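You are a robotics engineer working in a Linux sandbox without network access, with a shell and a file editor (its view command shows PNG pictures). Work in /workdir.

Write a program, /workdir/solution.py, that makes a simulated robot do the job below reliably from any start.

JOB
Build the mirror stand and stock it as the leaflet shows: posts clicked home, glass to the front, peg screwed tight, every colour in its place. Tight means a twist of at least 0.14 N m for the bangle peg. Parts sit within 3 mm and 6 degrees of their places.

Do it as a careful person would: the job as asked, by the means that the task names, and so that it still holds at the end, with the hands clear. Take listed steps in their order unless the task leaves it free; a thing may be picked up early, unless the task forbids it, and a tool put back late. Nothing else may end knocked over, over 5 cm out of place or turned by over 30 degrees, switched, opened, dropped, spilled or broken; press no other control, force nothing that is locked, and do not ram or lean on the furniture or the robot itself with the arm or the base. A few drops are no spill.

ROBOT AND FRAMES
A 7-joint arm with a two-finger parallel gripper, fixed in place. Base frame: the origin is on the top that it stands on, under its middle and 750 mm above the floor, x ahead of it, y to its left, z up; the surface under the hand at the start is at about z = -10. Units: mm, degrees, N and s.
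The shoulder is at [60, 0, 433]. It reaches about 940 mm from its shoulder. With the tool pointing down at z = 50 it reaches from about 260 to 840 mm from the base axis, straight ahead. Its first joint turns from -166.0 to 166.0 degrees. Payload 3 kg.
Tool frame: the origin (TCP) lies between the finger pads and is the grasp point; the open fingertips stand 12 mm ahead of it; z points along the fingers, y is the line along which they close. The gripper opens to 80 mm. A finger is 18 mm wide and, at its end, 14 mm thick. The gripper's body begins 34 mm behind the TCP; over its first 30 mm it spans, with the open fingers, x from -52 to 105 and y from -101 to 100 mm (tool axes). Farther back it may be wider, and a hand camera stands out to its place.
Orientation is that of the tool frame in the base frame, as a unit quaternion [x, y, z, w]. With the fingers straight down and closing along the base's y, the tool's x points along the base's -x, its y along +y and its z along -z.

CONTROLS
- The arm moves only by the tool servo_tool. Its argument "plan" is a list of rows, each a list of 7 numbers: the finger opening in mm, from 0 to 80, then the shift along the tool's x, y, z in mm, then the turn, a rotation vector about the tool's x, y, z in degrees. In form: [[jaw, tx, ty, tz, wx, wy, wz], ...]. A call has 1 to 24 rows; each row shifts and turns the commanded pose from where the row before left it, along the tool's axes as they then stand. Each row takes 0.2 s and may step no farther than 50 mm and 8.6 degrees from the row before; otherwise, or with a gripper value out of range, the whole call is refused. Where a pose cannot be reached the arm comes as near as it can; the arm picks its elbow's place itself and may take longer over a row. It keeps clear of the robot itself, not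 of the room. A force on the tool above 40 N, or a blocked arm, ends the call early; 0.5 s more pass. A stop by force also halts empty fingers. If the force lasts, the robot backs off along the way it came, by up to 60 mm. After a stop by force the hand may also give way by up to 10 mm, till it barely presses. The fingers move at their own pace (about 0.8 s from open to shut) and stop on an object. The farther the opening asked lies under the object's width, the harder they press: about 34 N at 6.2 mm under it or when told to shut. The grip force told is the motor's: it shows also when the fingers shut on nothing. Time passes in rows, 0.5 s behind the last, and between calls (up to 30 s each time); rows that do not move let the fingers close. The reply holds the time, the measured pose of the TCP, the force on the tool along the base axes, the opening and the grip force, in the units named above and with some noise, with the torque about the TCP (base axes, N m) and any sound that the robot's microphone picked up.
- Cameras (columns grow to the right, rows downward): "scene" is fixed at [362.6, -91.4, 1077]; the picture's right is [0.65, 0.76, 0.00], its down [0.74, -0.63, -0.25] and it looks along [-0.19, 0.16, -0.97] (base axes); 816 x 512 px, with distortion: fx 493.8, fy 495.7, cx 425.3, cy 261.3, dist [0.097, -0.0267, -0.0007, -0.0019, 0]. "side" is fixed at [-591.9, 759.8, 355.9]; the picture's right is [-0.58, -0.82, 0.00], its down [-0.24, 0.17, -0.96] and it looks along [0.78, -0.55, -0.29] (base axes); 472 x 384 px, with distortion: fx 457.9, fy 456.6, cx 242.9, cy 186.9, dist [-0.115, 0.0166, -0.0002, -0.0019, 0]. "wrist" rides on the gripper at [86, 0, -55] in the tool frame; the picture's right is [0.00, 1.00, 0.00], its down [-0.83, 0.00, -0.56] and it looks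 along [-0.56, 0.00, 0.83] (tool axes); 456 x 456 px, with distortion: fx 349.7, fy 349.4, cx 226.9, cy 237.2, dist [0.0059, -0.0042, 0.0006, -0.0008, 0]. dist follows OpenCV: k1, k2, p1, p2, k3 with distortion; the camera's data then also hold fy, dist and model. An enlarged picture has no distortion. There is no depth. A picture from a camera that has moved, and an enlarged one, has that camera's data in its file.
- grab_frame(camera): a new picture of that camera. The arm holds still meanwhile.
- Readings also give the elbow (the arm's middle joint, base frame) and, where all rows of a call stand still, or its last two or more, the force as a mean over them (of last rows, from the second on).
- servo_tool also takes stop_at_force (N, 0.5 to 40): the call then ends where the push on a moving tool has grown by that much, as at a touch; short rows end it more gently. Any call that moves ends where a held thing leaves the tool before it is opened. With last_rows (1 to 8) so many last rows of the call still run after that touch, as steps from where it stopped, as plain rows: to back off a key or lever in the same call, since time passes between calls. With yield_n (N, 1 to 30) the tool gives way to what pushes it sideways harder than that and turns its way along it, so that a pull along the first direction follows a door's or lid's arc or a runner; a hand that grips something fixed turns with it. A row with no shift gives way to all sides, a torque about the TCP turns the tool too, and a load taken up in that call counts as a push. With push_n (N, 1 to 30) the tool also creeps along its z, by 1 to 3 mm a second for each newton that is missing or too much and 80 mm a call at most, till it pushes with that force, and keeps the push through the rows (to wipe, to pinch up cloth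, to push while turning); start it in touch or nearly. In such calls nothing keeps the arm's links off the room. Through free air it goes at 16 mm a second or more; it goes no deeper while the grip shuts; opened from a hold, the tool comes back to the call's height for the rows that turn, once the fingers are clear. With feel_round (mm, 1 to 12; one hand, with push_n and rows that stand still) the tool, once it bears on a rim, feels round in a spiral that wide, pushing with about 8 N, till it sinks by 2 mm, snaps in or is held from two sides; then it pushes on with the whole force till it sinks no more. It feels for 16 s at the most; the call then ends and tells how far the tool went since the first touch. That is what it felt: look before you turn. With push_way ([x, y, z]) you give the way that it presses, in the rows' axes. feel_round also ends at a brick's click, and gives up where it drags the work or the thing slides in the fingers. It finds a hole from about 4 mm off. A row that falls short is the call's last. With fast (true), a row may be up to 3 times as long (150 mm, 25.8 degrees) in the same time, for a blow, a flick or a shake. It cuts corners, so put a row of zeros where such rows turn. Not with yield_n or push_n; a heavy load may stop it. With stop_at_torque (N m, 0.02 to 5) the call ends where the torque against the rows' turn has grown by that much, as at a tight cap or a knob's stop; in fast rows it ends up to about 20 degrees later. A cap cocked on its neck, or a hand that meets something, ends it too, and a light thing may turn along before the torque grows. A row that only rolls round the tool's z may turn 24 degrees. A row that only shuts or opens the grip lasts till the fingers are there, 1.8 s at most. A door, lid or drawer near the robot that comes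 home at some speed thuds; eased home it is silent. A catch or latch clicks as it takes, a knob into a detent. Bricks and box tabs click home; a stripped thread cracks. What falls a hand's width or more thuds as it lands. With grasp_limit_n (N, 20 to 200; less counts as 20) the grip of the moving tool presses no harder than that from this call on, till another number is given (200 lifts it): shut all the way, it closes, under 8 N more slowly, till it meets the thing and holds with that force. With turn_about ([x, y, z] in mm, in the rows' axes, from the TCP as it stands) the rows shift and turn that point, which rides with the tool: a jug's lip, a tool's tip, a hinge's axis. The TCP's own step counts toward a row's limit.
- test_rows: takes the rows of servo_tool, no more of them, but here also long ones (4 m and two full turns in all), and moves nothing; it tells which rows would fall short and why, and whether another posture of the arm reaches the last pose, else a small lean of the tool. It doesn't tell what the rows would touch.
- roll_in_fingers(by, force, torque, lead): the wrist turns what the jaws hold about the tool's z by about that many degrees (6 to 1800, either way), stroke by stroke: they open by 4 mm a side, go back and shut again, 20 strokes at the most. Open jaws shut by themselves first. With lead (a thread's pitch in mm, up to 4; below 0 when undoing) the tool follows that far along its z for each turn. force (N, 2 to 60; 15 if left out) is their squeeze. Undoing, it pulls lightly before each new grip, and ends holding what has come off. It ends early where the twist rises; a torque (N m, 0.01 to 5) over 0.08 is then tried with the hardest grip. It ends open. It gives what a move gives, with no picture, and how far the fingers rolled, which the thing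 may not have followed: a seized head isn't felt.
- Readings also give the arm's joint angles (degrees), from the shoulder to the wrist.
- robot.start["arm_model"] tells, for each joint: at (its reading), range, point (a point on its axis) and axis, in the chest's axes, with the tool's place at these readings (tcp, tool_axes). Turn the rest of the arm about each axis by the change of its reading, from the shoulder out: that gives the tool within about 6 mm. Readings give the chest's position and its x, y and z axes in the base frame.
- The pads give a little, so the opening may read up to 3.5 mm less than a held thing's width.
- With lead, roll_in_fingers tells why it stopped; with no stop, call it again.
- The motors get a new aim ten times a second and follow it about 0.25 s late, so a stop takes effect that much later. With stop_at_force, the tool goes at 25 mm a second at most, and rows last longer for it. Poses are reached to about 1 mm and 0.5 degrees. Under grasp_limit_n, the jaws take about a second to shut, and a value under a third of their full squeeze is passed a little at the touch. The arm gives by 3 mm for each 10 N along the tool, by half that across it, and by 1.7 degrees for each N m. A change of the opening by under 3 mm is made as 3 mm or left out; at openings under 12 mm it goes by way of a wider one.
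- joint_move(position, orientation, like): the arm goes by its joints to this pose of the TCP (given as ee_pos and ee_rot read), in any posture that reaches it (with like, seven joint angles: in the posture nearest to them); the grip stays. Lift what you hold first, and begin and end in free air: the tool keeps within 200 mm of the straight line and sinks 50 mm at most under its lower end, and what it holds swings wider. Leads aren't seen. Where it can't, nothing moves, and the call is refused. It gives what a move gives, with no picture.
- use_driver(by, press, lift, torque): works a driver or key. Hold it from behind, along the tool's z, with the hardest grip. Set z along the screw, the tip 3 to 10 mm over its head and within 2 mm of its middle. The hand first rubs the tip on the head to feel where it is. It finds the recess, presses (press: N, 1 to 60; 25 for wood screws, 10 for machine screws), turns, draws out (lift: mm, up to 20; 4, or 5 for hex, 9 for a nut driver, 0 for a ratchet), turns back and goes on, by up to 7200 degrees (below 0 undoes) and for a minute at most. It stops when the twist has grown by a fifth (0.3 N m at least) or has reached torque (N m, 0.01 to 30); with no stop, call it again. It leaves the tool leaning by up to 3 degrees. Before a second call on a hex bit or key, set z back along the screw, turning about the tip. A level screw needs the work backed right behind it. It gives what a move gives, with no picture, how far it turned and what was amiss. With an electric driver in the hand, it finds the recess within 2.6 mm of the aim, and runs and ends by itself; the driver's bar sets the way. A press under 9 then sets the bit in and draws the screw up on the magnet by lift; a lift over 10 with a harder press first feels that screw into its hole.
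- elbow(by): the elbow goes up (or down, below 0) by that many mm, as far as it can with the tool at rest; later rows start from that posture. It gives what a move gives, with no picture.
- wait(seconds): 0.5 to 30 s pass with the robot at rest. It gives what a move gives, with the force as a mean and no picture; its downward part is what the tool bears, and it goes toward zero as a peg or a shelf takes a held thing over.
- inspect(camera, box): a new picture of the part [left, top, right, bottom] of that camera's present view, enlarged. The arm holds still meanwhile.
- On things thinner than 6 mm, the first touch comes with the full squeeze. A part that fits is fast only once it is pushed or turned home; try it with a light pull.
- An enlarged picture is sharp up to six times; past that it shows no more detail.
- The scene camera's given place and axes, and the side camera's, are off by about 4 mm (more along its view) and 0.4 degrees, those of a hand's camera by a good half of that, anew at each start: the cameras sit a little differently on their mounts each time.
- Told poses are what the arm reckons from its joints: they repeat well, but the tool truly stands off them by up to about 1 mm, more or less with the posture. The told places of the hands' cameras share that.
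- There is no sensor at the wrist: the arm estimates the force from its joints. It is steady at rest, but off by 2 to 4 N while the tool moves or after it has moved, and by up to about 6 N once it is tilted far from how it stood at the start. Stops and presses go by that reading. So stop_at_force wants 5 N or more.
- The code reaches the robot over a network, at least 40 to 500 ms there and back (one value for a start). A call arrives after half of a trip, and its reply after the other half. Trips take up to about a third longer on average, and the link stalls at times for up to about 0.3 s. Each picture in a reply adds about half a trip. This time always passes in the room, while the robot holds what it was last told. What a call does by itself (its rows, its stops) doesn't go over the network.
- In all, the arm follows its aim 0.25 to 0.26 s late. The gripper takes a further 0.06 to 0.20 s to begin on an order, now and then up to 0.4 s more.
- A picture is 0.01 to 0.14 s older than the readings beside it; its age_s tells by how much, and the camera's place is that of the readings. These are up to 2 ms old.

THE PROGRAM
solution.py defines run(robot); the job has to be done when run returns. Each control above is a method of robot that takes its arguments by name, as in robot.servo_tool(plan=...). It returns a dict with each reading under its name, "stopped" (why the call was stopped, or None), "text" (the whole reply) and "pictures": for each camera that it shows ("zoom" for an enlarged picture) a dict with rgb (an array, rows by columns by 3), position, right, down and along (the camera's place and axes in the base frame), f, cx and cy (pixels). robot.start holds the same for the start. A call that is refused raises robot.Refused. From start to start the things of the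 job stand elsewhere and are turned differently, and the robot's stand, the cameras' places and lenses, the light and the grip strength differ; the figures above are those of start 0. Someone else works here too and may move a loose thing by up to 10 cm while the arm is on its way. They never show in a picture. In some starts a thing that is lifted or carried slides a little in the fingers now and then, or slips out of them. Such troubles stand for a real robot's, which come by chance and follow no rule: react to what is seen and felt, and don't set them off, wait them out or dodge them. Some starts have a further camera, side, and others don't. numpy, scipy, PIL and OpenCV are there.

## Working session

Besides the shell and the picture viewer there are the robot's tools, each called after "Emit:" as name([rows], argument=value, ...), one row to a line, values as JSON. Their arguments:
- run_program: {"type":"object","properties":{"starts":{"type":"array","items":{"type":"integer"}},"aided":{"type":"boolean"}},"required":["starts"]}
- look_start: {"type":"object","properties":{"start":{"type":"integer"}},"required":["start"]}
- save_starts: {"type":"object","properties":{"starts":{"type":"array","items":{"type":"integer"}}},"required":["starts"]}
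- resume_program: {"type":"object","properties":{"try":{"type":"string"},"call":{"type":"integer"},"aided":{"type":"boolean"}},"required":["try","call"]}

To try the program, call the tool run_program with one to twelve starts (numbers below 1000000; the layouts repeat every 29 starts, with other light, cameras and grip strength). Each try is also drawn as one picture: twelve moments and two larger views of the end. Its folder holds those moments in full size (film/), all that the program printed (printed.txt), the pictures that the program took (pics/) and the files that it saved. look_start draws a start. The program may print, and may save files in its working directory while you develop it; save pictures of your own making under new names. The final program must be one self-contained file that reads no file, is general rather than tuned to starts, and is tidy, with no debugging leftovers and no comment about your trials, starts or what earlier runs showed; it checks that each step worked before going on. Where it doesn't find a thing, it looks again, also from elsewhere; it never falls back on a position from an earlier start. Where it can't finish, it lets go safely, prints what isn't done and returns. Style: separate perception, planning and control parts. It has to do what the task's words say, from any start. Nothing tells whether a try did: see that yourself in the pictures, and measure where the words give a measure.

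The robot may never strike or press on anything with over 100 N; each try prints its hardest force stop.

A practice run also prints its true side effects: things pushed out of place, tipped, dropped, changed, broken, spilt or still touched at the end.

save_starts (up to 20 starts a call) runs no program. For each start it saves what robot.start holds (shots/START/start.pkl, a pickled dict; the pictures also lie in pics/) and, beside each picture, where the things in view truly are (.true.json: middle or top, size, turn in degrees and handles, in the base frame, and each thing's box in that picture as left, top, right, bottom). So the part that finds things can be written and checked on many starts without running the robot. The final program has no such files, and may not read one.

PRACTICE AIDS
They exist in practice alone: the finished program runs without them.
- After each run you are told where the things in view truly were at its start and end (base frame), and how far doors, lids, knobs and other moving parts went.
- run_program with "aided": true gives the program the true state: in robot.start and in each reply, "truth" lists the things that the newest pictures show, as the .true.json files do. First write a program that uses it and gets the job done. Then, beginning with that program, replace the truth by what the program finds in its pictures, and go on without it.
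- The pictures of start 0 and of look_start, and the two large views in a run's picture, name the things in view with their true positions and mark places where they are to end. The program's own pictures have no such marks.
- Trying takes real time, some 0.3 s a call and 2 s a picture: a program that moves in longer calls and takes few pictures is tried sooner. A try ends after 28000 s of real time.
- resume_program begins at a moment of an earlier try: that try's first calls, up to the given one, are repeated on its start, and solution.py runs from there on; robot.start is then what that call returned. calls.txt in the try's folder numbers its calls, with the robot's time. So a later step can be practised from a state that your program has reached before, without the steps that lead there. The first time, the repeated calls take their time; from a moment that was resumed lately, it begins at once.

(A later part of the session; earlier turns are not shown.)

```bash
cd /workdir && ls dev dev/parts runs && wc -l dev/parts/*.py && cat dev/parts/10_geom.py dev/parts/20_kit.py
```

```text
dev:
__pycache__
build.py
cal2.pkl
kin0.py
lay.pkl
lay.py
m1.py
m2.py
m3.py
m4.py
meas.py
mont.py
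parts
plant.py
sol.py
tr.py
v
vis.py

dev/parts:
10_geom.py
20_kit.py
30_view.py
32_layout.py
50_plan.py
52_plan2.py
60_control.py

runs:
003_start5
004_start22
005_start22
006_start2
007_start2
  218 dev/parts/10_geom.py
  238 dev/parts/20_kit.py
  231 dev/parts/30_view.py
   61 dev/parts/32_layout.py
  136 dev/parts/50_plan.py
  210 dev/parts/52_plan2.py
  110 dev/parts/60_control.py
 1204 total
"""Builds the mirror stand and stocks it in the order of its leaflet.

The parts of this file: geometry helpers, the kit's shapes, perception (edge and
colour fits of those shapes), planning (kinematics, clearances, grasps), control
(moves and fits) and the job.  Lengths are in mm, angles in degrees, and poses
are 4 x 4 matrices in the robot's base frame.
"""
import itertools

import cv2
import numpy as np
from scipy import ndimage
from scipy.spatial.transform import Rotation

# ============================================================== geometry helpers


def pose(x=0.0, y=0.0, z=0.0, yaw=0.0):
    c, s = np.cos(np.radians(yaw)), np.sin(np.radians(yaw))
    return np.array([[c, -s, 0, x], [s, c, 0, y], [0, 0, 1, z], [0, 0, 0, 1.0]])


def turn(x=0.0, y=0.0, z=0.0):
    """The pose that turns by a rotation vector."""
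    T = np.eye(4)
    T[:3, :3] = cv2.Rodrigues(np.radians([x, y, z]))[0]
    return T


def twist(v):
    """The pose of a shift v[:3] and a rotation vector v[3:]."""
    T = turn(*v[3:6])
    T[:3, 3] = v[:3]
    return T


def inv(T):
    I = np.eye(4)
    I[:3, :3] = T[:3, :3].T
    I[:3, 3] = -T[:3, :3].T @ T[:3, 3]
    return I


def apply(T, points):
    return np.asarray(points, float) @ T[:3, :3].T + T[:3, 3]


def shifted(T, by):
    S = T.copy()
    S[:3, 3] += by
    return S


def raised(T, dz):
    return shifted(T, (0, 0, dz))


def rotvec(T):
    return np.degrees(Rotation.from_matrix(T[:3, :3]).as_rotvec())


def yaw_of(T, axis=0):
    return np.degrees(np.arctan2(T[1, axis], T[0, axis]))


def wrap(angle, period=360.0):
    return (angle + period / 2) % period - period / 2


def norm(v):
    return np.linalg.norm(v, axis=-1)


def unit(v):
    return v / np.maximum(norm(v), 1e-9)[..., None]


def angle_between(a, b):
    return np.degrees(np.arccos(np.clip(np.dot(a, b), -1, 1)))


def blend(A, B, t):
    """The pose a fraction t of the way from A to B."""
    T = A @ turn(*rotvec(inv(A) @ B) * t)
    T[:3, 3] = A[:3, 3] + t * (B[:3, 3] - A[:3, 3])
    return T


class Boxes:
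    """A set of oriented boxes: their poses and half sizes."""

    def __init__(self, poses=(), halves=()):
        self.T = np.asarray(poses, float).reshape(-1, 4, 4)
        self.half = np.asarray(halves, float).reshape(-1, 3)

    @classmethod
    def spans(cls, *spans):
        """Upright boxes from (x0, x1, y0, y1, z0, z1) each."""
        s = np.array(spans, float).reshape(-1, 3, 2)
        return cls([pose(*c) for c in s.mean(2)], abs(s[..., 1] - s[..., 0]) / 2)

    @classmethod
    def drum(cls, r, z0, z1, x=0.0, y=0.0):
        """Four boxes that make an octagon round an upright cylinder."""
        return cls([pose(x, y, (z0 + z1) / 2, a) for a in (0, 45, 90, 135)],
                   [(r, 0.415 * r, (z1 - z0) / 2)] * 4)

    def __add__(self, other):
        return Boxes(np.concatenate([self.T, other.T]), np.concatenate([self.half, other.half]))

    def at(self, T):
        return Boxes(T @ self.T, self.half)

    def grown(self, by):
        return Boxes(self.T, np.maximum(self.half + by, 0.01))

    def corners(self):
        signs = np.array(list(itertools.product((-1, 1), repeat=3)))
        local = self.half[:, None] * signs
        return (local @ self.T[:, :3, :3].transpose(0, 2, 1) + self.T[:, None, :3, 3]).reshape(-1, 3)

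    def local(self, points):
        return (points[None] - self.T[:, None, :3, 3]) @ self.T[:, :3, :3]

    def distance(self, points):
        """Each point's distance to the nearest box."""
        if not len(self.T):
            return np.full(len(points), np.inf)
        return norm(np.maximum(abs(self.local(points)) - self.half[:, None], 0)).min(0)

    def hide(self, points, eye):
        """Which points lie behind a box as seen from the eye."""
        if not len(self.T):
            return np.zeros(len(points), bool)
        p = self.local(points)
        d = self.local(eye[None]) - p
        d = np.where(abs(d) < 1e-9, 1e-9, d)
        a, b = (-self.half[:, None] - p) / d, (self.half[:, None] - p) / d
        enter, leave = np.minimum(a, b).max(2), np.maximum(a, b).min(2)
        return ((enter < leave) & (leave > 0) & (enter < 1)).any(0)


UP = np.array([0.0, 0.0, 1.0])


class Edges:
    """Sample points on a shape's edges.

    A row holds a point, the edge's direction, the normals of its two faces and
    whether the surface is smooth there, so that it only shows as an outline.
    """

    def __init__(self, rows=()):
        self.rows = np.asarray(rows, float).reshape(-1, 13)
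        self.points = self.rows[:, :3]

    def __add__(self, other):
        return Edges(np.vstack([self.rows, other.rows]))

    def at(self, T):
        rows = self.rows.copy()
        rows[:, :12] = (rows[:, :12].reshape(-1, 3) @ T[:3, :3].T).reshape(-1, 12)
        rows[:, :3] += T[:3, 3]
        return Edges(rows)

    def facing(self, eye):
        sight = eye - self.points
        a, b = ((sight * self.rows[:, k:k + 3]).sum(1) > 0 for k in (6, 9))
        return np.where(self.rows[:, 12] > 0, a ^ b, a | b)

    @classmethod
    def line(cls, a, b, n1=UP, n2=UP, step=3.0, smooth=False, trim=1.0):
        a, b = np.asarray(a, float), np.asarray(b, float)
        length, d = norm(b - a), unit(b - a)
        trim = min(trim, length / 4)
        n = max(1, round((length - 2 * trim) / step))
        along = trim + (np.arange(n) + 0.5) * (length - 2 * trim) / n
        return cls([[*(a + t * d), *d, *n1, *n2, smooth] for t in along])

    @classmethod
    def rectangle(cls, hx, hy, z, face=UP, hole=False, step=3.0, trim=1.0):
        """The rim of a level face, or of a hole in one."""
        out = cls()
        for n, h, w in (((1, 0), hx, hy), ((0, 1), hy, hx), ((-1, 0), hx, hy), ((0, -1), hy, hx)):
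            n = np.array([*n, 0.0])
            mid, d = n * h + UP * z, np.cross(UP, n) * w
            out += cls.line(mid - d, mid + d, face, face if hole else n, step, trim=trim)
        return out

    @classmethod
    def block(cls, hx, hy, z0, z1, step=3.0):
        out = cls.rectangle(hx, hy, z1, step=step) + cls.rectangle(hx, hy, z0, -UP, step=step)
        for sx, sy in itertools.product((-1, 1), repeat=2):
            out += cls.line((sx * hx, sy * hy, z0), (sx * hx, sy * hy, z1), (sx, 0, 0), (0, sy, 0),
                            step * 1.5, smooth=True)
        return out

    @classmethod
    def circle(cls, r, z, n1=(0, 1), n2=(0, 1), step=3.0, smooth=False):
        """A level circle; the faces' normals are given as (outward, upward)."""
        n = max(10, round(2 * np.pi * r / step))
        angles = np.arange(n) * 2 * np.pi / n
        return cls([[r * c, r * s, z, -s, c, 0, n1[0] * c, n1[0] * s, n1[1], n2[0] * c, n2[0] * s, n2[1], smooth]
                    for c, s in zip(np.cos(angles), np.sin(angles))])

    @classmethod
    def lathe(cls, profile, step=3.0, soft=()):
        """A turned solid from its (radius, height) profile; corners listed in soft show no crease."""
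        p = np.array(profile, float)
        normals = [(0, -1)] + [tuple(unit(np.array([d[1], -d[0]]))) for d in np.diff(p, axis=0)] + [(0, 1)]
        parts = [cls.circle(r, z, normals[k], normals[k + 1], step, k in soft) for k, (r, z) in enumerate(p)]
        c, s = np.cos(np.radians(5)), np.sin(np.radians(5))
        rib = cls()
        for (r0, z0), (r1, z1), (nr, nz) in zip(p, p[1:], normals[1:]):
            if z1 - z0 > 2:
                rib += cls.line((r0, 0, z0), (r1, 0, z1), (nr * c, nr * s, nz), (nr * c, -nr * s, nz), step, True, 0.5)
        parts += [rib.at(pose(yaw=a)) for a in range(0, 360, 10)]
        return cls(np.vstack([part.rows for part in parts]))


# ============================================================== the kit's shapes


class Shape:
    """What is known of a rigid thing: its edges and the boxes that it fills."""

    def __init__(self, edges, boxes=Boxes(), profile=None):
        self.edges, self.boxes = edges, boxes
        self.profile = None if profile is None else np.array(profile, float)

    def visible(self, eye):
        """The edge samples that an eye, given in the shape's frame, can see."""
        rows = self.edges.rows[self.edges.facing(eye)]
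        if self.profile is None:
            return rows[~self.boxes.grown(-1.0).hide(rows[:, :3], eye)]
        ray = rows[:, None, :3] + unit(eye - rows[:, None, :3]) * np.arange(2.0, 120, 3)[:, None]
        radius = np.interp(ray[..., 2], self.profile[:, 1], self.profile[:, 0], 0, 0)
        return rows[~(norm(ray[..., :2]) < radius - 0.4).any(1)]

    @classmethod
    def turned(cls, profile, drums, step=3.0, soft=()):
        boxes = sum((Boxes.drum(*drum) for drum in drums), Boxes())
        return cls(Edges.lathe(profile, step, soft), boxes, profile)


# The board's frame lies in the middle of its top: x to the right, y to the back.
BOARD_THICKNESS = 21.0
MORTISES = ((-88, 55), (88, 55))
STUD = (125, -25)
STUD_HEIGHT = 13.0
HOLDER_POCKET = (-135, -22)
RACK_POCKET = (-32, -35)
WELLS = {"teal nail polish": (62, -48), "yellow nail polish": (62, 0)}
POCKET_DEPTH = 12.0
SOCKETS = {"red lipstick": -49.5, "pink lipstick": -16.5, "orange lipstick": 16.5, "purple lipstick": 49.5}
SOCKET_DEPTH = 24.0
BRUSH_HOLES = {"black powder brush": 20, "white blusher brush": -20}
BRUSH_HOLE_DEPTH = 40.0
TENON, POST_TOP, PIN_TOP = 12.0, 138.0, 148.0
CHAMFER = 0.7

# A tray's frame lies in the middle of its floor, turned about like the board's.
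TRAY_HALF = (115, 135)
TRAY_FLOOR, TRAY_RIM = 6.0, 4.0
POST_STANDS = ((0, -5), (-60, -5))
MIRROR_STAND = (0, 95)
RAIL_STAND = (0, -90, 8)
BRUSH_STANDS = {"black powder brush": (-75, 90), "white blusher brush": (-20, 90)}
BRUSH_STAND_HEIGHT = 32.0

# The leaflet's frame lies in the middle of its lower edge, z up along the sheet.
LEAFLET_LEAN = 30.0
LEAFLET_SIZE = (420, 297)


def board_shape():
    edges = Edges.rectangle(170, 75, 0, trim=14, step=6)
    holes = Edges.rectangle(68.3, 18.35, 0, hole=True).at(pose(*RACK_POCKET))
    holes += Edges.rectangle(18.35, 40.3, 0, hole=True).at(pose(*HOLDER_POCKET))
    for xy in MORTISES:
        holes += Edges.rectangle(6.15, 9.15, 0, hole=True, step=1.5).at(pose(*xy))
    for xy in WELLS.values():
        holes += Edges.circle(14.3, 0, step=2.5).at(pose(*xy))
    boxes = Boxes.spans((-170, 170, -75, 75, -BOARD_THICKNESS, 0)) + Boxes.drum(4, 0, STUD_HEIGHT, *STUD)
    return Shape(edges + holes.at(pose(z=-CHAMFER)), boxes)


def tray_shape(fittings):
    x, y = TRAY_HALF
    edges = Edges.rectangle(x - 0.3, y - 0.3, TRAY_RIM, trim=14, step=6)
    spans = [(-x, x, -y, y, -TRAY_FLOOR, 0)]
    for s in (-1, 1):
        spans += [(s * x, s * (x - 4.5), -y + 4, y - 4, 0, TRAY_RIM), (-x + 4, x - 4, s * y, s * (y - 4.5), 0, TRAY_RIM)]
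    spans += [(cx - hx, cx + hx, cy - hy, cy + hy, 0, h) for cx, cy, hx, hy, h in fittings]
    return Shape(edges, Boxes.spans(*spans))


def leaflet_shape():
    w, h = LEAFLET_SIZE[0] / 2, LEAFLET_SIZE[1]
    front = (0, -1, 0)
    corners = [(-w, 0, 0), (w, 0, 0), (w, 0, h), (-w, 0, h), (-w, 0, 0)]
    edges = sum((Edges.line(a, b, front, front, 8) for a, b in zip(corners, corners[1:])), Edges())
    return Shape(edges, Boxes.spans((-w, w, 0, 6, 0, h), (-w + 30, w - 30, 0, 130, 0, h - 60)))


def post_shape():
    edges = Edges.lathe([(3.5, POST_TOP - 2), (3.5, PIN_TOP - 3.5), (2.1, PIN_TOP)], 1.5)
    edges += Edges.block(5.8, 8.8, 0, TENON - 1)
    boxes = Boxes.spans((-5.5, 5.5, -8.5, 8.5, 0, POST_TOP - 2), (-3.5, 3.5, -3.5, 3.5, POST_TOP - 4, PIN_TOP))
    for s in (-1, 1):
        edges += Edges.block(10.75, 3.55, TENON + 0.2, POST_TOP - 0.2, 2.5).at(pose(y=s * 7.2))
        boxes += Boxes.spans((-11, 11, s * 3.4, s * 11, TENON, POST_TOP))
    return Shape(edges, boxes)


def block_shape(hx, hy, h, rounding, step, extra=Edges()):
    """A block whose rounded edges show a little inside its size."""
    edges = Edges.block(hx - rounding, hy - rounding, rounding, h - rounding, step)
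    return Shape(edges + extra, Boxes.spans((-hx, hx, -hy, hy, 0, h)))


def copies(edges, places):
    return sum((edges.at(pose(*xy)) for xy in places), Edges())


def bangle_shape():
    edges = Edges.circle(28.4, 16, step=2.5) + Edges.circle(27.1, 16, step=2.5)
    boxes = Boxes([pose(yaw=a) @ pose(28, 0, 8) for a in range(0, 360, 30)], [(2, 8, 8)] * 12)
    return Shape(edges, boxes)


def brush_shape(head, tip):
    profile = [(4.5, 0), (6, 3), (6.6, 71), (7.1, 89), (head, 111), (tip, 123)]
    drums = [(6.7, 0, 91), ((7 + head) / 2, 91, 102), (head - 1, 102, 117), (tip, 117, 123)]
    return Shape.turned(profile, drums, 2.5, soft=(1,))


def peg_shape():
    shape = Shape.turned([(20, 0), (20, 40), (17, 48), (10, 52)], [(20, 0, 47), (14, 47, 52)], soft=(1, 2, 3))
    shape.edges += Edges.circle(5, 0, (0, -1), (0, -1), 2)
    return shape


def finger_marks():
    """The edges of the open fingers' pads, in the tool's frame."""
    x, tip, heel, side = 8.8, 9.55, -5.4, (1, 0, 0)
    edges = Edges()
    for s in (-1, 1):
        for a, b in (((x, 41, tip), (x, 49, tip)), ((x, 41, heel), (x, 47, heel)), ((-x, 41, heel), (-x, 47, heel)),
                     ((x, 49.15, 9), (x, 49.15, -5)), ((-7, 48.2, heel), (6, 48.2, heel))):
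            edges += Edges.line(np.multiply(a, (1, s, 1)), np.multiply(b, (1, s, 1)), side, side, 0.4, trim=0.5)
    return Shape(edges)


BOARD = board_shape()
PARTS_TRAY = tray_shape([(*xy, 15, 15, 24) for xy in POST_STANDS]
                        + [(x, MIRROR_STAND[1], 9, 12, 32) for x in (-55, 55)]
                        + [(x, RAIL_STAND[1], 5, 25, RAIL_STAND[2]) for x in (-50, 50)])
STOCK_TRAY = tray_shape([(*xy, 11, 11, BRUSH_STAND_HEIGHT) for xy in BRUSH_STANDS.values()])
LEAFLET = leaflet_shape()
FINGER_MARKS = finger_marks()

DOWN = np.diag([-1.0, 1.0, -1.0, 1.0])
PAD_MIDDLE = 3.0  # the pads' two grooves cross this far ahead of the TCP


class Grasp:
    """A way to hold a thing: the tool's pose in the thing's frame, the width there and a cost."""

    def __init__(self, point, yaw, lean, width, cost):
        self.T = pose(*point, yaw) @ DOWN @ turn(y=lean) @ pose(z=-PAD_MIDDLE)
        self.width, self.lean, self.cost, self.family = width, lean, cost, None


def grasps(points, yaws, leans, width):
    """Grasps at points (x, y, z, cost), closing across the given yaws, leaning either way."""
    return [Grasp(p[:3], yaw, lean, width, p[3] + abs(lean) / 30)
            for p in points for yaw in yaws for lean in {s * a for a in leans for s in (1, -1)}]


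class Kind:
    """A sort of loose part.  Its frame lies in the middle of its foot as it stands in place."""

    def __init__(self, shape, height, symmetry, ways_to_hold):
        self.shape, self.height, self.grasps = shape, height, ways_to_hold
        self.round = symmetry == 0
        self.turns = range(0, 360, symmetry or 15)
        self.middle = np.array([0, 0, height / 2])
        spins = np.array([pose(yaw=a) for a in self.turns])
        for grasp in self.grasps:  # grasps that the symmetry makes alike share a family
            grasp.family = min(tuple(T.ravel()) for T in np.rint(100 * spins @ grasp.T).astype(int))


HALVES, QUARTERS, ALL_ROUND = (0, 180), (0, 90, 180, 270), range(0, 360, 15)
LEANS = (0, 10, 20, 30, 40, 50)

POST = Kind(post_shape(), PIN_TOP, 180, grasps([(0, 0, 122, 0)], QUARTERS, LEANS, 22))
MIRROR = Kind(block_shape(82, 3, 124, 0.1, 4), 124, 360,
              grasps([(x, 0, z, abs(x) / 10 + (z - 102) / 30) for x in (0, -15, 15, -30, 30) for z in (102, 113)],
                     HALVES, (0, 10, 20, 25, 30, 35), 6))
RAIL = Kind(block_shape(102, 11, 12, 0.35, 5, copies(Edges.circle(3.7, 12, step=1.2), [(-88, 0), (88, 0)])), 12, 180,
            grasps([(x, 0, z, abs(x) / 15 + (z - 6) / 10) for x in (0, -25, 25, -70, 70, -92, 92) for z in (6, 10.5)],
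                   HALVES, LEANS + (60,), 22))
PEG = Kind(peg_shape(), 52, 0, grasps([(0, 0, 30, 0)], ALL_ROUND, (0, 35, 40, 45, 50), 39))
HOLDER = Kind(block_shape(18, 40, 45, 0.45, 3, copies(Edges.circle(6.9, 45 - CHAMFER, step=1.5), [(0, -20), (0, 20)])),
              45, 180, grasps([(0, y, 35, abs(y) / 15) for y in (0, -15, 15, -28, 28)], (90, 270), LEANS, 36))
RACK = Kind(block_shape(68, 18, 28, 0.45, 4, copies(Edges.rectangle(9.8, 9.8, 28 - CHAMFER, hole=True),
                                                    [(x, 0) for x in SOCKETS.values()])),
            28, 180, grasps([(x, 0, 23, abs(x) / 20) for x in (0, -20, 20, -40, 40, -56, 56)], HALVES, LEANS, 36))
LIPSTICK = Kind(block_shape(9.5, 9.5, 72, 0.45, 2.5, Edges.rectangle(9.4, 9.4, 24, step=2.5, trim=2)), 72, 90,
                grasps([(0, 0, 62, 0), (0, 0, 70, 0.3)], QUARTERS, LEANS, 19))
POLISH = Kind(Shape.turned([(13.9, 0), (13.9, 29), (8.1, 36), (7.1, 66)], [(14, 0, 34), (8, 34, 66)], 2.5), 66, 0,
              grasps([(0, 0, 55, 0)], ALL_ROUND, (0, 45), 14))
BANGLE = Kind(bangle_shape(), 16, 0, grasps([(0, 0, 13, 0)], ALL_ROUND, (0, 15, 30), 60))
BRUSH_BY_FERRULE = grasps([(0, 0, 80, 0), (0, 0, 65, 0.3), (0, 0, 52, 0.6)], ALL_ROUND, (45, 90), 13)
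POWDER_BRUSH = Kind(brush_shape(16, 10.6), 123, 0, grasps([(0, 0, 111, 0)], ALL_ROUND, (0,), 30) + BRUSH_BY_FERRULE)
BLUSHER_BRUSH = Kind(brush_shape(11, 7.5), 123, 0, grasps([(0, 0, 111, 0)], ALL_ROUND, (0,), 20) + BRUSH_BY_FERRULE)

KINDS = {"first post": POST, "second post": POST, "mirror": MIRROR, "top rail": RAIL, "bangle peg": PEG,
         "brush holder": HOLDER, "lipstick rack": RACK, **dict.fromkeys(SOCKETS, LIPSTICK),
         **dict.fromkeys(WELLS, POLISH), "bangle": BANGLE,
         "black powder brush": POWDER_BRUSH, "white blusher brush": BLUSHER_BRUSH}


class Part:
    def __init__(self, name):
        self.name, self.kind = name, KINDS[name]
        self.T = None  # where it is, if known and not in the hand
        self.placed = False

    @property
    def middle(self):
        return apply(self.T, self.kind.middle)


class World:
    """Where everything is, as far as it has been seen."""

    def __init__(self):
        self.board = self.parts_tray = self.stock_tray = self.leaflet = None
        self.parts = {name: Part(name) for name in KINDS}

    @property
    def table(self):
        return self.board[2, 3] - BOARD_THICKNESS

    def fixtures(self):
        if self.board is None:
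            return Boxes()
        return (Boxes.spans((-1500, 1500, -1500, 1500, self.table - 100, self.table)) + BOARD.boxes.at(self.board)
                + PARTS_TRAY.boxes.at(self.parts_tray) + STOCK_TRAY.boxes.at(self.stock_tray)
                + LEAFLET.boxes.at(self.leaflet))

    def obstacles(self, *but):
        known = [p for p in self.parts.values() if p.T is not None and p not in but]
        return sum((p.kind.shape.boxes.at(p.T) for p in known), self.fixtures())
```

```bash
cd /workdir && cat dev/parts/50_plan.py dev/parts/52_plan2.py
```

```text
# ====================================================================== planning

SHOULDER = np.array([60.0, 0.0, 433.0])
ARM_LINKS = ((0, 0, 0), (0, -90, 0), (0, 90, 316), (82.5, 90, 0), (-82.5, -90, 384), (0, 90, 0), (88, 90, 0))
JOINT_SIGN = np.array([1, 1, 1, -1, 1, -1, 1.0])
JOINT_ZERO = np.array([0, 0, 0, 0, 0, 180, 0.0])
JOINT_RANGE = np.array([(-164, 164), (-99, 99), (-164, 164), (6, 174), (-164, 164), (-33, 179), (-209, 119.0)])
STRAIGHT_ELBOW = 27.0
ARM_BALLS = np.array([  # link, place on it, radius
    (1, 0, -150, 0, 62), (1, 0, 0, 70, 60), (0, 0, -70, 0, 60), (2, 0, 0, -80, 60), (2, 82, 55, 0, 56),
    (3, 0, 0, 55, 56), (3, -82, 80, 0, 58), (4, 0, 0, -220, 58), (4, 0, 50, -170, 45), (4, 0, 85, -110, 35),
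    (4, 0, 90, -55, 38), (4, 0, 82, 0, 50), (4, 0, 35, 0, 50), (4, 0, -8, 0, 52), (5, 45, 0, 0, 48),
    (5, 88, 40, 0, 50), (5, 88, -15, 0, 50)], float)
FOREARM = slice(7, None)
STAND = Boxes.spans((-192, 152, -125, 223, 66, 100)) + Boxes.drum(115, -20, 66) + Boxes.drum(28, 100, 1300, -159, 179)
TRUNK = Boxes.spans((-95, 110, -95, 95, 100, 130)) + Boxes.drum(72, 100, 500, 60, 0)
CAMERA = pose(84.9, -0.8, -54.4) @ turn(y=-34.21) @ pose(yaw=90)  # the wrist camera as told, in the tool's frame
PALM = (Boxes.spans((-14, 14, -101, 100, -40, -34), (-20, 20, -102, 101, -60, -38), (-24, 24, -104, 102, -100, -60),
                    (-53, -24, -15, 15, -100, -50), (-32, 32, -105, 92, -135, -98))
        + Boxes.drum(45, -165, -98)
        + Boxes([pose(92, 0, -62) @ turn(y=-34.2), pose(55, 0, -83) @ turn(y=-24)], [(14, 14, 13), (36, 5, 6)]))


def finger_boxes(opening, closed=None):
    """The fingers at an opening, or all that they sweep from there to a narrower one."""
    inner, outer = (opening if closed is None else closed) / 2, opening / 2
    spans = []
    for s in (-1, 1):
        spans += [(-6.5, 6.5, s * inner, s * (outer + 14), 9, 12), (-9, 9, s * inner, s * (outer + 14), -7, 9.5),
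                  (-10, 10, s * (inner + 8), s * (outer + 21), -18, -7),
                  (-11, 11, s * (inner + 8), s * (outer + 28), -34, -18)]
    return Boxes.spans(*spans)


def arm_frames(q):
    """The frames of the seven links and of the tool, for rows of joint angles."""
    angle = np.radians(np.atleast_2d(q) * JOINT_SIGN + JOINT_ZERO)
    T, frames = pose(*SHOULDER), []
    spin = np.tile(np.eye(4), (len(angle), 1, 1))
    for (a, alpha, d), c, s in zip(ARM_LINKS, np.cos(angle).T, np.sin(angle).T):
        spin[:, 0, 0], spin[:, 0, 1], spin[:, 1, 0], spin[:, 1, 1], spin[:, 2, 3] = c, -s, s, c, d
        T = T @ (pose(a) @ turn(x=alpha)) @ spin
        frames.append(T)
    return np.stack(frames + [T @ pose(0, 0, 207, 180)], 1)


def solve_joints(targets, seeds, steps=14):
    """Joint angles near the seeds that reach the tool poses; NaN where none are found."""
    q = np.array(np.broadcast_to(seeds, (len(targets), 7)), float)
    lost = np.isnan(q).any(1)
    q[lost] = JOINT_RANGE.mean(1)
    low, high = JOINT_RANGE[:, 0] + 2, JOINT_RANGE[:, 1] - 2
    low[3] = STRAIGHT_ELBOW + 8
    free = np.ones_like(q)
    for _ in range(steps):
        F = arm_frames(q)
        twist_left = Rotation.from_matrix(targets[:, :3, :3] @ F[:, 7, :3, :3].transpose(0, 2, 1)).as_rotvec()
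        error = np.hstack([targets[:, :3, 3] - F[:, 7, :3, 3], 250 * twist_left])
        if norm(error).max() < 0.1:
            break
        axes = F[:, :7, :3, 2] * JOINT_SIGN[:, None]
        Jt = np.concatenate([np.cross(axes, F[:, 7:, :3, 3] - F[:, :7, :3, 3]), 250 * axes], 2)
        W = Jt * free[..., None]
        dq = np.degrees(W @ np.linalg.solve(Jt.transpose(0, 2, 1) @ W + 60 * np.eye(6), error[..., None]))[..., 0]
        wanted = q + dq / np.maximum(abs(dq).max(1, keepdims=True) / 25, 1)
        q = np.clip(wanted, low, high)
        free = np.where(q == wanted, 1.0, 0.01)
    q[lost | (norm(error) > 0.5)] = np.nan
    return q


def posture_cost(q):
    """Grows as joints near their ends, the arm stretches or the elbow swings out."""
    room = np.minimum(q - JOINT_RANGE[:, 0], JOINT_RANGE[:, 1] - q)
    cost = (ramp(room, np.array([25, 20, 25, 10, 25, 20, 30]), 0) ** 2).sum(-1) * 2.5
    cost += 3 * ramp(q[..., 3] - STRAIGHT_ELBOW, 40, 5) ** 2 + (q[..., 2] / 90) ** 2 + (q[..., 4] / 150) ** 2
    return np.nan_to_num(cost, nan=np.inf)


def box_clearance(moving, poses, fixed, enough=30.0):
    """The least gap between boxes carried to each pose and fixed boxes; below 0 they overlap."""
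    poses = np.asarray(poses).reshape(-1, 4, 4)
    gaps = np.full(len(poses), enough)
    for T, half in zip(moving.T, moving.half):
        A = poses @ T
        near = norm(np.maximum(abs(fixed.local(A[:, :3, 3])) - fixed.half[:, None], 0)) - norm(half) < gaps
        j, i = np.nonzero(near & (gaps > -5))
        Ra = A[i, :3, :3].transpose(0, 2, 1)
        R, t = Ra @ fixed.T[j, :3, :3], (Ra @ (fixed.T[j, :3, 3] - A[i, :3, 3])[..., None])[..., 0]
        other = fixed.half[j]
        gap = np.maximum((abs(t) - half - (abs(R) * other[:, None]).sum(2)).max(1),
                         (abs((t[..., None] * R).sum(1)) - other - (abs(R) * half[:, None]).sum(1)).max(1))
        k = gap < gaps[i]
        axes = unit(np.cross(np.eye(3)[None, :, None], R[k].transpose(0, 2, 1)[:, None]).reshape(-1, 9, 3) + 1e-7)
        across = abs((axes * t[k, None]).sum(2)) - abs(axes) @ half - (abs(axes @ R[k]) * other[k, None]).sum(2)
        np.minimum.at(gaps, i[k], np.maximum(gap[k], across.max(1)))
    return gaps


def arm_clearance(q, obstacles):
    """The least gap of the arm's links to the obstacles, and of links and hand to the robot's own stand."""
    q = np.atleast_2d(q)
    F = arm_frames(np.nan_to_num(q))
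    links = F[:, ARM_BALLS[:, 0].astype(int)]
    balls = (links[..., :3, :3] @ ARM_BALLS[:, 1:4, None])[..., 0] + links[..., :3, 3]

    def gap(boxes, which):
        return (boxes.distance(balls[:, which].reshape(-1, 3)).reshape(len(q), -1) - ARM_BALLS[which, 4]).min(1)

    hand = box_clearance(PALM, F[:, 7], STAND + TRUNK, 60.0)
    least = np.minimum.reduce([gap(STAND, slice(None)), gap(obstacles + TRUNK, FOREARM), hand])
    return np.where(np.isnan(q).any(1), -1.0, least)


def postures(targets, obstacles, least_gap=8.0):
    """The best posture for each tool pose, and its cost (infinite where there is none)."""
    targets = np.asarray(targets).reshape(-1, 4, 4)
    best, cost = np.full((len(targets), 7), np.nan), np.full(len(targets), np.inf)
    wrist = targets[:, :3, 3] - 207 * targets[:, :3, 2] - SHOULDER
    heading, far = np.degrees(np.arctan2(wrist[:, 1], wrist[:, 0])), ramp(norm(wrist), 300, 800)
    for swing in (0, 45, -45):
        k = np.flatnonzero((cost > 0.6) & (norm(wrist) < 810))
        if not len(k):
            break
        seeds = np.array([-swing, 5, swing, 150, 0, 25, 0.0]) + far[k, None] * (swing / 2, 45, 0, -85, 0, 35, 0)
        seeds[:, 0] += heading[k]
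        D = arm_frames(seeds)[:, 7, :3, :3].transpose(0, 2, 1) @ targets[k, :3, :3]
        seeds[:, 6] = wrap(np.degrees(np.arctan2(D[:, 1, 0] - D[:, 0, 1], D[:, 0, 0] + D[:, 1, 1])) + 45) - 45
        q = solve_joints(targets[k], seeds, 22)
        gap = arm_clearance(q, obstacles)
        trial = np.where(gap > least_gap, posture_cost(q) + 2 * ramp(gap, 45, least_gap) ** 2, np.inf)
        better = trial < cost[k]
        best[k[better]], cost[k[better]] = q[better], trial[better]
    return best, cost


class Seat:
    """A part's place: its pose there, how far above it starts to enter, and how far it may be left to sink."""

    def __init__(self, T, entry=0.0, sink=0.0, press=6.0):
        self.T, self.entry, self.sink, self.press = T, entry, sink, press


class Station:
    """A grasp on a part at some place, with the hand's ways there and back."""

    BACK = 60.0  # the empty hand comes and goes this far in a straight line

    def __init__(self, grasp, T, height, opening, way, cost):
        self.grasp, self.height, self.opening, self.way, self.cost = grasp, height, opening, way, cost
        self.tool = raised(T @ grasp.T, height)
        self.clear = shifted(self.tool, way * self.BACK)
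        self.q = None


def stations(world, part, T, options, taking, lift, sink=0.0):
    """The grasps with which a part at T can be taken (or let go), each as a Station."""
    others = world.obstacles(part)
    own = part.kind.shape.boxes.at(T)
    found = []
    for width in {g.width for g in options}:
        group = [g for g in options if g.width == width]
        tools = np.array([T @ g.T for g in group])
        ok = (tools[:, 2, 2] < 0.15) & (box_clearance(PALM, tools, own) > -0.5)
        group, tools = [g for g, good in zip(group, ok) if good], tools[ok]
        if not group:
            continue
        best = [None] * len(group)
        for height in np.unique(np.append(np.arange(0, sink, 2.0), sink)):
            at = tools + pose(z=height) - np.eye(4)
            palm = box_clearance(PALM, at, others + STAND, 15.0)
            for spare in (9, 6, 4, 2.5) if taking else (5, 3):
                opening = min(80, max(14, width + 2 * spare))
                fingers = finger_boxes(opening, width)
                fixed = box_clearance(fingers, at, world.fixtures(), 5.0)
                gap = box_clearance(fingers, at, others + STAND, 5.0)
                costs = (1.5 * ramp(palm, 12, 2) ** 2 + 0.8 * ramp(gap, 4, 0.5) ** 2 + ramp(fixed - gap, 0, 3)
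                         + height / 12 + (6 / spare ** 2 if taking else 0.3 / spare))
                for k in np.flatnonzero((palm > 2) & (gap > 0.5)):
                    if best[k] is None or costs[k] < best[k][0]:
                        best[k] = (costs[k], height, opening)
        for grasp, tool, choice in zip(group, tools, best):
            if choice is not None:
                cost, height, opening = choice
                way = free_way(raised(tool, height), opening, others + STAND, own, lift)
                if way is not None:
                    found.append(Station(grasp, T, height, opening, way, cost + grasp.cost / 2 + 3 * abs(tool[2, 1])))
    return with_postures(found, others, lift)


def free_way(tool, opening, others, own, lift):
    """A direction in which the open hand gets clear, provided that it can also rise with the part."""
    hand = PALM + finger_boxes(opening)

    def gap(way, length, obstacles):
        return box_clearance(hand, [shifted(tool, way * length * t) for t in (0.15, 0.35, 0.65, 1)], obstacles, 3.0).min()

    if gap(UP, lift, others) < 0.5:
        return None
    for way in (-tool[:3, 2], unit(UP - tool[:3, 2]), UP):
        if gap(way, Station.BACK, others) > 0.5 and gap(way, Station.BACK, own) > -0.5:
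            return way
    return None


def with_postures(found, obstacles, lift):
    """Those stations that the arm reaches, together with their ways in and out."""
    if not found:
        return []
    q, cost = postures([s.tool for s in found], obstacles)
    for ends in ([s.clear for s in found], [raised(s.tool, lift - s.height) for s in found]):
        q_end = solve_joints(np.array(ends), q)
        cost = np.maximum(cost, np.where(arm_clearance(q_end, obstacles) > 8, posture_cost(q_end), np.inf))
    for station, angles, extra in zip(found, q, cost):
        station.q, station.cost = angles, station.cost + extra
    return [s for s in found if np.isfinite(s.cost)]


LIFT = 45.0  # straight rise after taking a part
HOVER = 14.0  # height over a seat's entry for the last look


def cheapest_pair(takes, gives):
    pairs = [(a.cost + b.cost, a, b) for a in takes for b in gives if a.grasp.family == b.grasp.family]
    return min(pairs, key=lambda pair: pair[0], default=(np.inf, None, None))


def related(kind, found):
    families = {s.grasp.family for s in found}
    return [g for g in kind.grasps if g.family in families]


def seat_stations(world, part, seat, options):
    return stations(world, part, seat.T, options, False, seat.entry + HOVER, seat.sink)


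def resting_places(world, part):
    """Free places where a part can be stood in order to take it anew."""
    if part.name in BRUSH_STANDS:
        seats = [Seat(world.stock_tray @ pose(*xy), BRUSH_STAND_HEIGHT, 14.0) for xy in BRUSH_STANDS.values()]
        taken = [p.T[:3, 3] for p in world.parts.values() if p is not part and p.T is not None]
        return [seat for seat in seats if norm(np.array(taken) - seat.T[:3, 3]).min() > 15]
    if part.kind in (POST, MIRROR):
        return []
    yaws = (0,) if part.kind.round else (0, 45, 90, 135)
    places = [world.parts_tray @ pose(x, y) for x in (-70, 0, 70) for y in (-45, 0, 48)]
    places += [world.board @ pose(x, y, -BOARD_THICKNESS) for x in range(-350, 351, 100) for y in (-125, -215)]
    places += [world.board @ pose(x, y) for x, y in ((-50, 12), (10, 12), (135, 20), (-140, 48))]
    places = np.array([T @ pose(yaw=a) for T in places for a in yaws])
    outline = part.kind.shape.boxes.grown((8, 8, 0)).at(pose(z=1.5))
    free = box_clearance(outline, places, world.obstacles(part) + STAND) > 0.5
    places = sorted(places[free], key=lambda T: abs(norm(T[:2, 3] - SHOULDER[:2]) - 430)
                    + 0.3 * norm(T[:3, 3] - part.middle))
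    return [Seat(T, 0.0, 2.0) for T in places[:14]]


def plan_transfer(world, part, seat, allowed=lambda grasp: True):
    """How to take a part, and the seat to bring it to: its own, or first a place to take it anew."""
    kind = part.kind
    takes = stations(world, part, part.T, kind.grasps, True, LIFT)
    gives = seat_stations(world, part, seat, [g for g in kind.grasps if allowed(g)])
    best = (*cheapest_pair(takes, gives), seat)
    detour = 5.0
    if takes and gives and best[0] > detour + min(s.cost for s in takes) + min(s.cost for s in gives):
        for rest in resting_places(world, part):
            cost, take, give = cheapest_pair(takes, seat_stations(world, part, rest, related(kind, takes)))
            if cost + detour < best[0]:
                again = stations(world, part, rest.T, related(kind, gives), True, LIFT)
                cost += detour + cheapest_pair(again, gives)[0]
                if cost < best[0]:
                    best = (cost, take, give, rest)
    return best


def joint_line(a, b, step=3.0):
    return np.linspace(a, b, 2 + int(abs(b - a).max() / step))


def exits(q, load, obstacles):
    """Paths that lead from a posture up into free air, shortest first."""
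    tool = arm_frames(q)[0, 7]
    outward = unit((tool[:3, 3] - SHOULDER) * (1, 1, 0))
    least = min(4.0, box_clearance(load, tool, obstacles)[0] - 0.5)
    found = [(0.0, q[None])]
    lengths = np.arange(20.0, 341, 20)
    for way, extra in ((UP, 0), (unit(UP - outward), 30), (unit(UP + outward), 30), (unit(UP - 3 * outward), 60)):
        tools = np.array([shifted(tool, way * d) for d in lengths])
        path = solve_joints(tools, q)
        ok = np.cumprod((box_clearance(load, tools, obstacles) > least) & (arm_clearance(path, obstacles) > 5))
        found += [(lengths[k] + extra, np.vstack([q, path[:k + 1]])) for k in (1, 3, 5, 8, 12, 16) if ok[k]]
    for cost, path in list(found):
        high = np.array([path[-1, 0] + path[-1, 2], -5, 0, 115, 0, 70, path[-1, 6]])
        high[0] = np.clip(high[0], -150, 115)
        found.append((cost + 400, np.vstack([path, joint_line(path[-1], high)])))
    return sorted(found, key=lambda item: item[0])


def plan_path(world, start, goal, load):
    """Joint angles from one posture to another that keep the arm and its load clear of everything."""
    obstacles = world.obstacles()
    corners = load.corners()
    floor = 0.0 if world.board is None else world.table + 135  # above all that could have been moved unseen

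    def gaps(path):
        tools = arm_frames(path)[:, 7]
        return np.minimum(box_clearance(load, tools, obstacles + STAND + TRUNK), arm_clearance(path, obstacles))

    def passable(path):
        tools = arm_frames(path)[:, 7]
        ends = norm(apply(tools[0], corners) - apply(tools[-1], corners)).max()
        if ends > 40 and (tools[:, 2, :3] @ corners.T + tools[:, 2, 3:]).min() < floor:
            return False
        gap = gaps(path)
        return gap.min() > (18 if ends > 40 else min(10, gap[0] - 1, gap[-1] - 1))

    if passable(joint_line(start, goal)):
        return joint_line(start, goal)
    ups, downs = ([(cost, path) for cost, path in exits(q, load, obstacles + STAND)
                   if gaps(path[-1])[0] > 18 and gaps(path).min() > min(4.0, gaps(q)[0] - 1)] for q in (start, goal))
    for (_, up), (_, down) in sorted(itertools.product(ups, downs), key=lambda pair: pair[0][0] + pair[1][0]):
        across = joint_line(up[-1], down[-1])
        if passable(across):
            return np.vstack([up, across, down[::-1]])
    return None


def plan_view(world, now, points, distance, earlier=(), slant=20.0, load=Boxes(), ignore=()):
    """A posture from which the wrist camera sees the points, unlike the earlier camera poses."""
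    target = points.mean(0)
    obstacles = world.obstacles()
    options = [(tilt, d, pose(*target, yaw) @ DOWN @ turn(y=34 - tilt) @ CAMERA @ pose(z=-d))
               for yaw in range(0, 360, 20) for tilt in (-15, 0, 15, 30, 42) for d in distance * np.array([1, 1.3])]
    cameras = np.array([C for _, _, C in options])
    cameras[:, :3, 3] = target - cameras[:, :3, 2] * np.array([d for _, d, _ in options])[:, None]
    tools = cameras @ inv(CAMERA)
    q, cost = postures(tools, obstacles, 25.0)
    cost[box_clearance(PALM + finger_boxes(80) + load, tools, obstacles + STAND, 40.0) < 35] = np.inf
    cost += [abs(tilt - slant) / 25 + 3 * (d / distance - 1) for tilt, d, _ in options]
    blinds = world.obstacles(*ignore).grown(-1.0) + STAND + TRUNK
    for k in np.flatnonzero(np.isfinite(cost)):
        cost[k] += 5 * blinds.hide(points, cameras[k, :3, 3]).mean() + abs(q[k] - now).max() / 150
        cost[k] += sum(3 * ramp(norm(rotvec(inv(C) @ cameras[k])), 80, 0)
                       + 2 * ramp(angle_between(C[:3, 2], cameras[k, :3, 2]), 30, 0) for C in earlier)
    return q[cost.argmin()] if np.isfinite(cost.min()) else None
```

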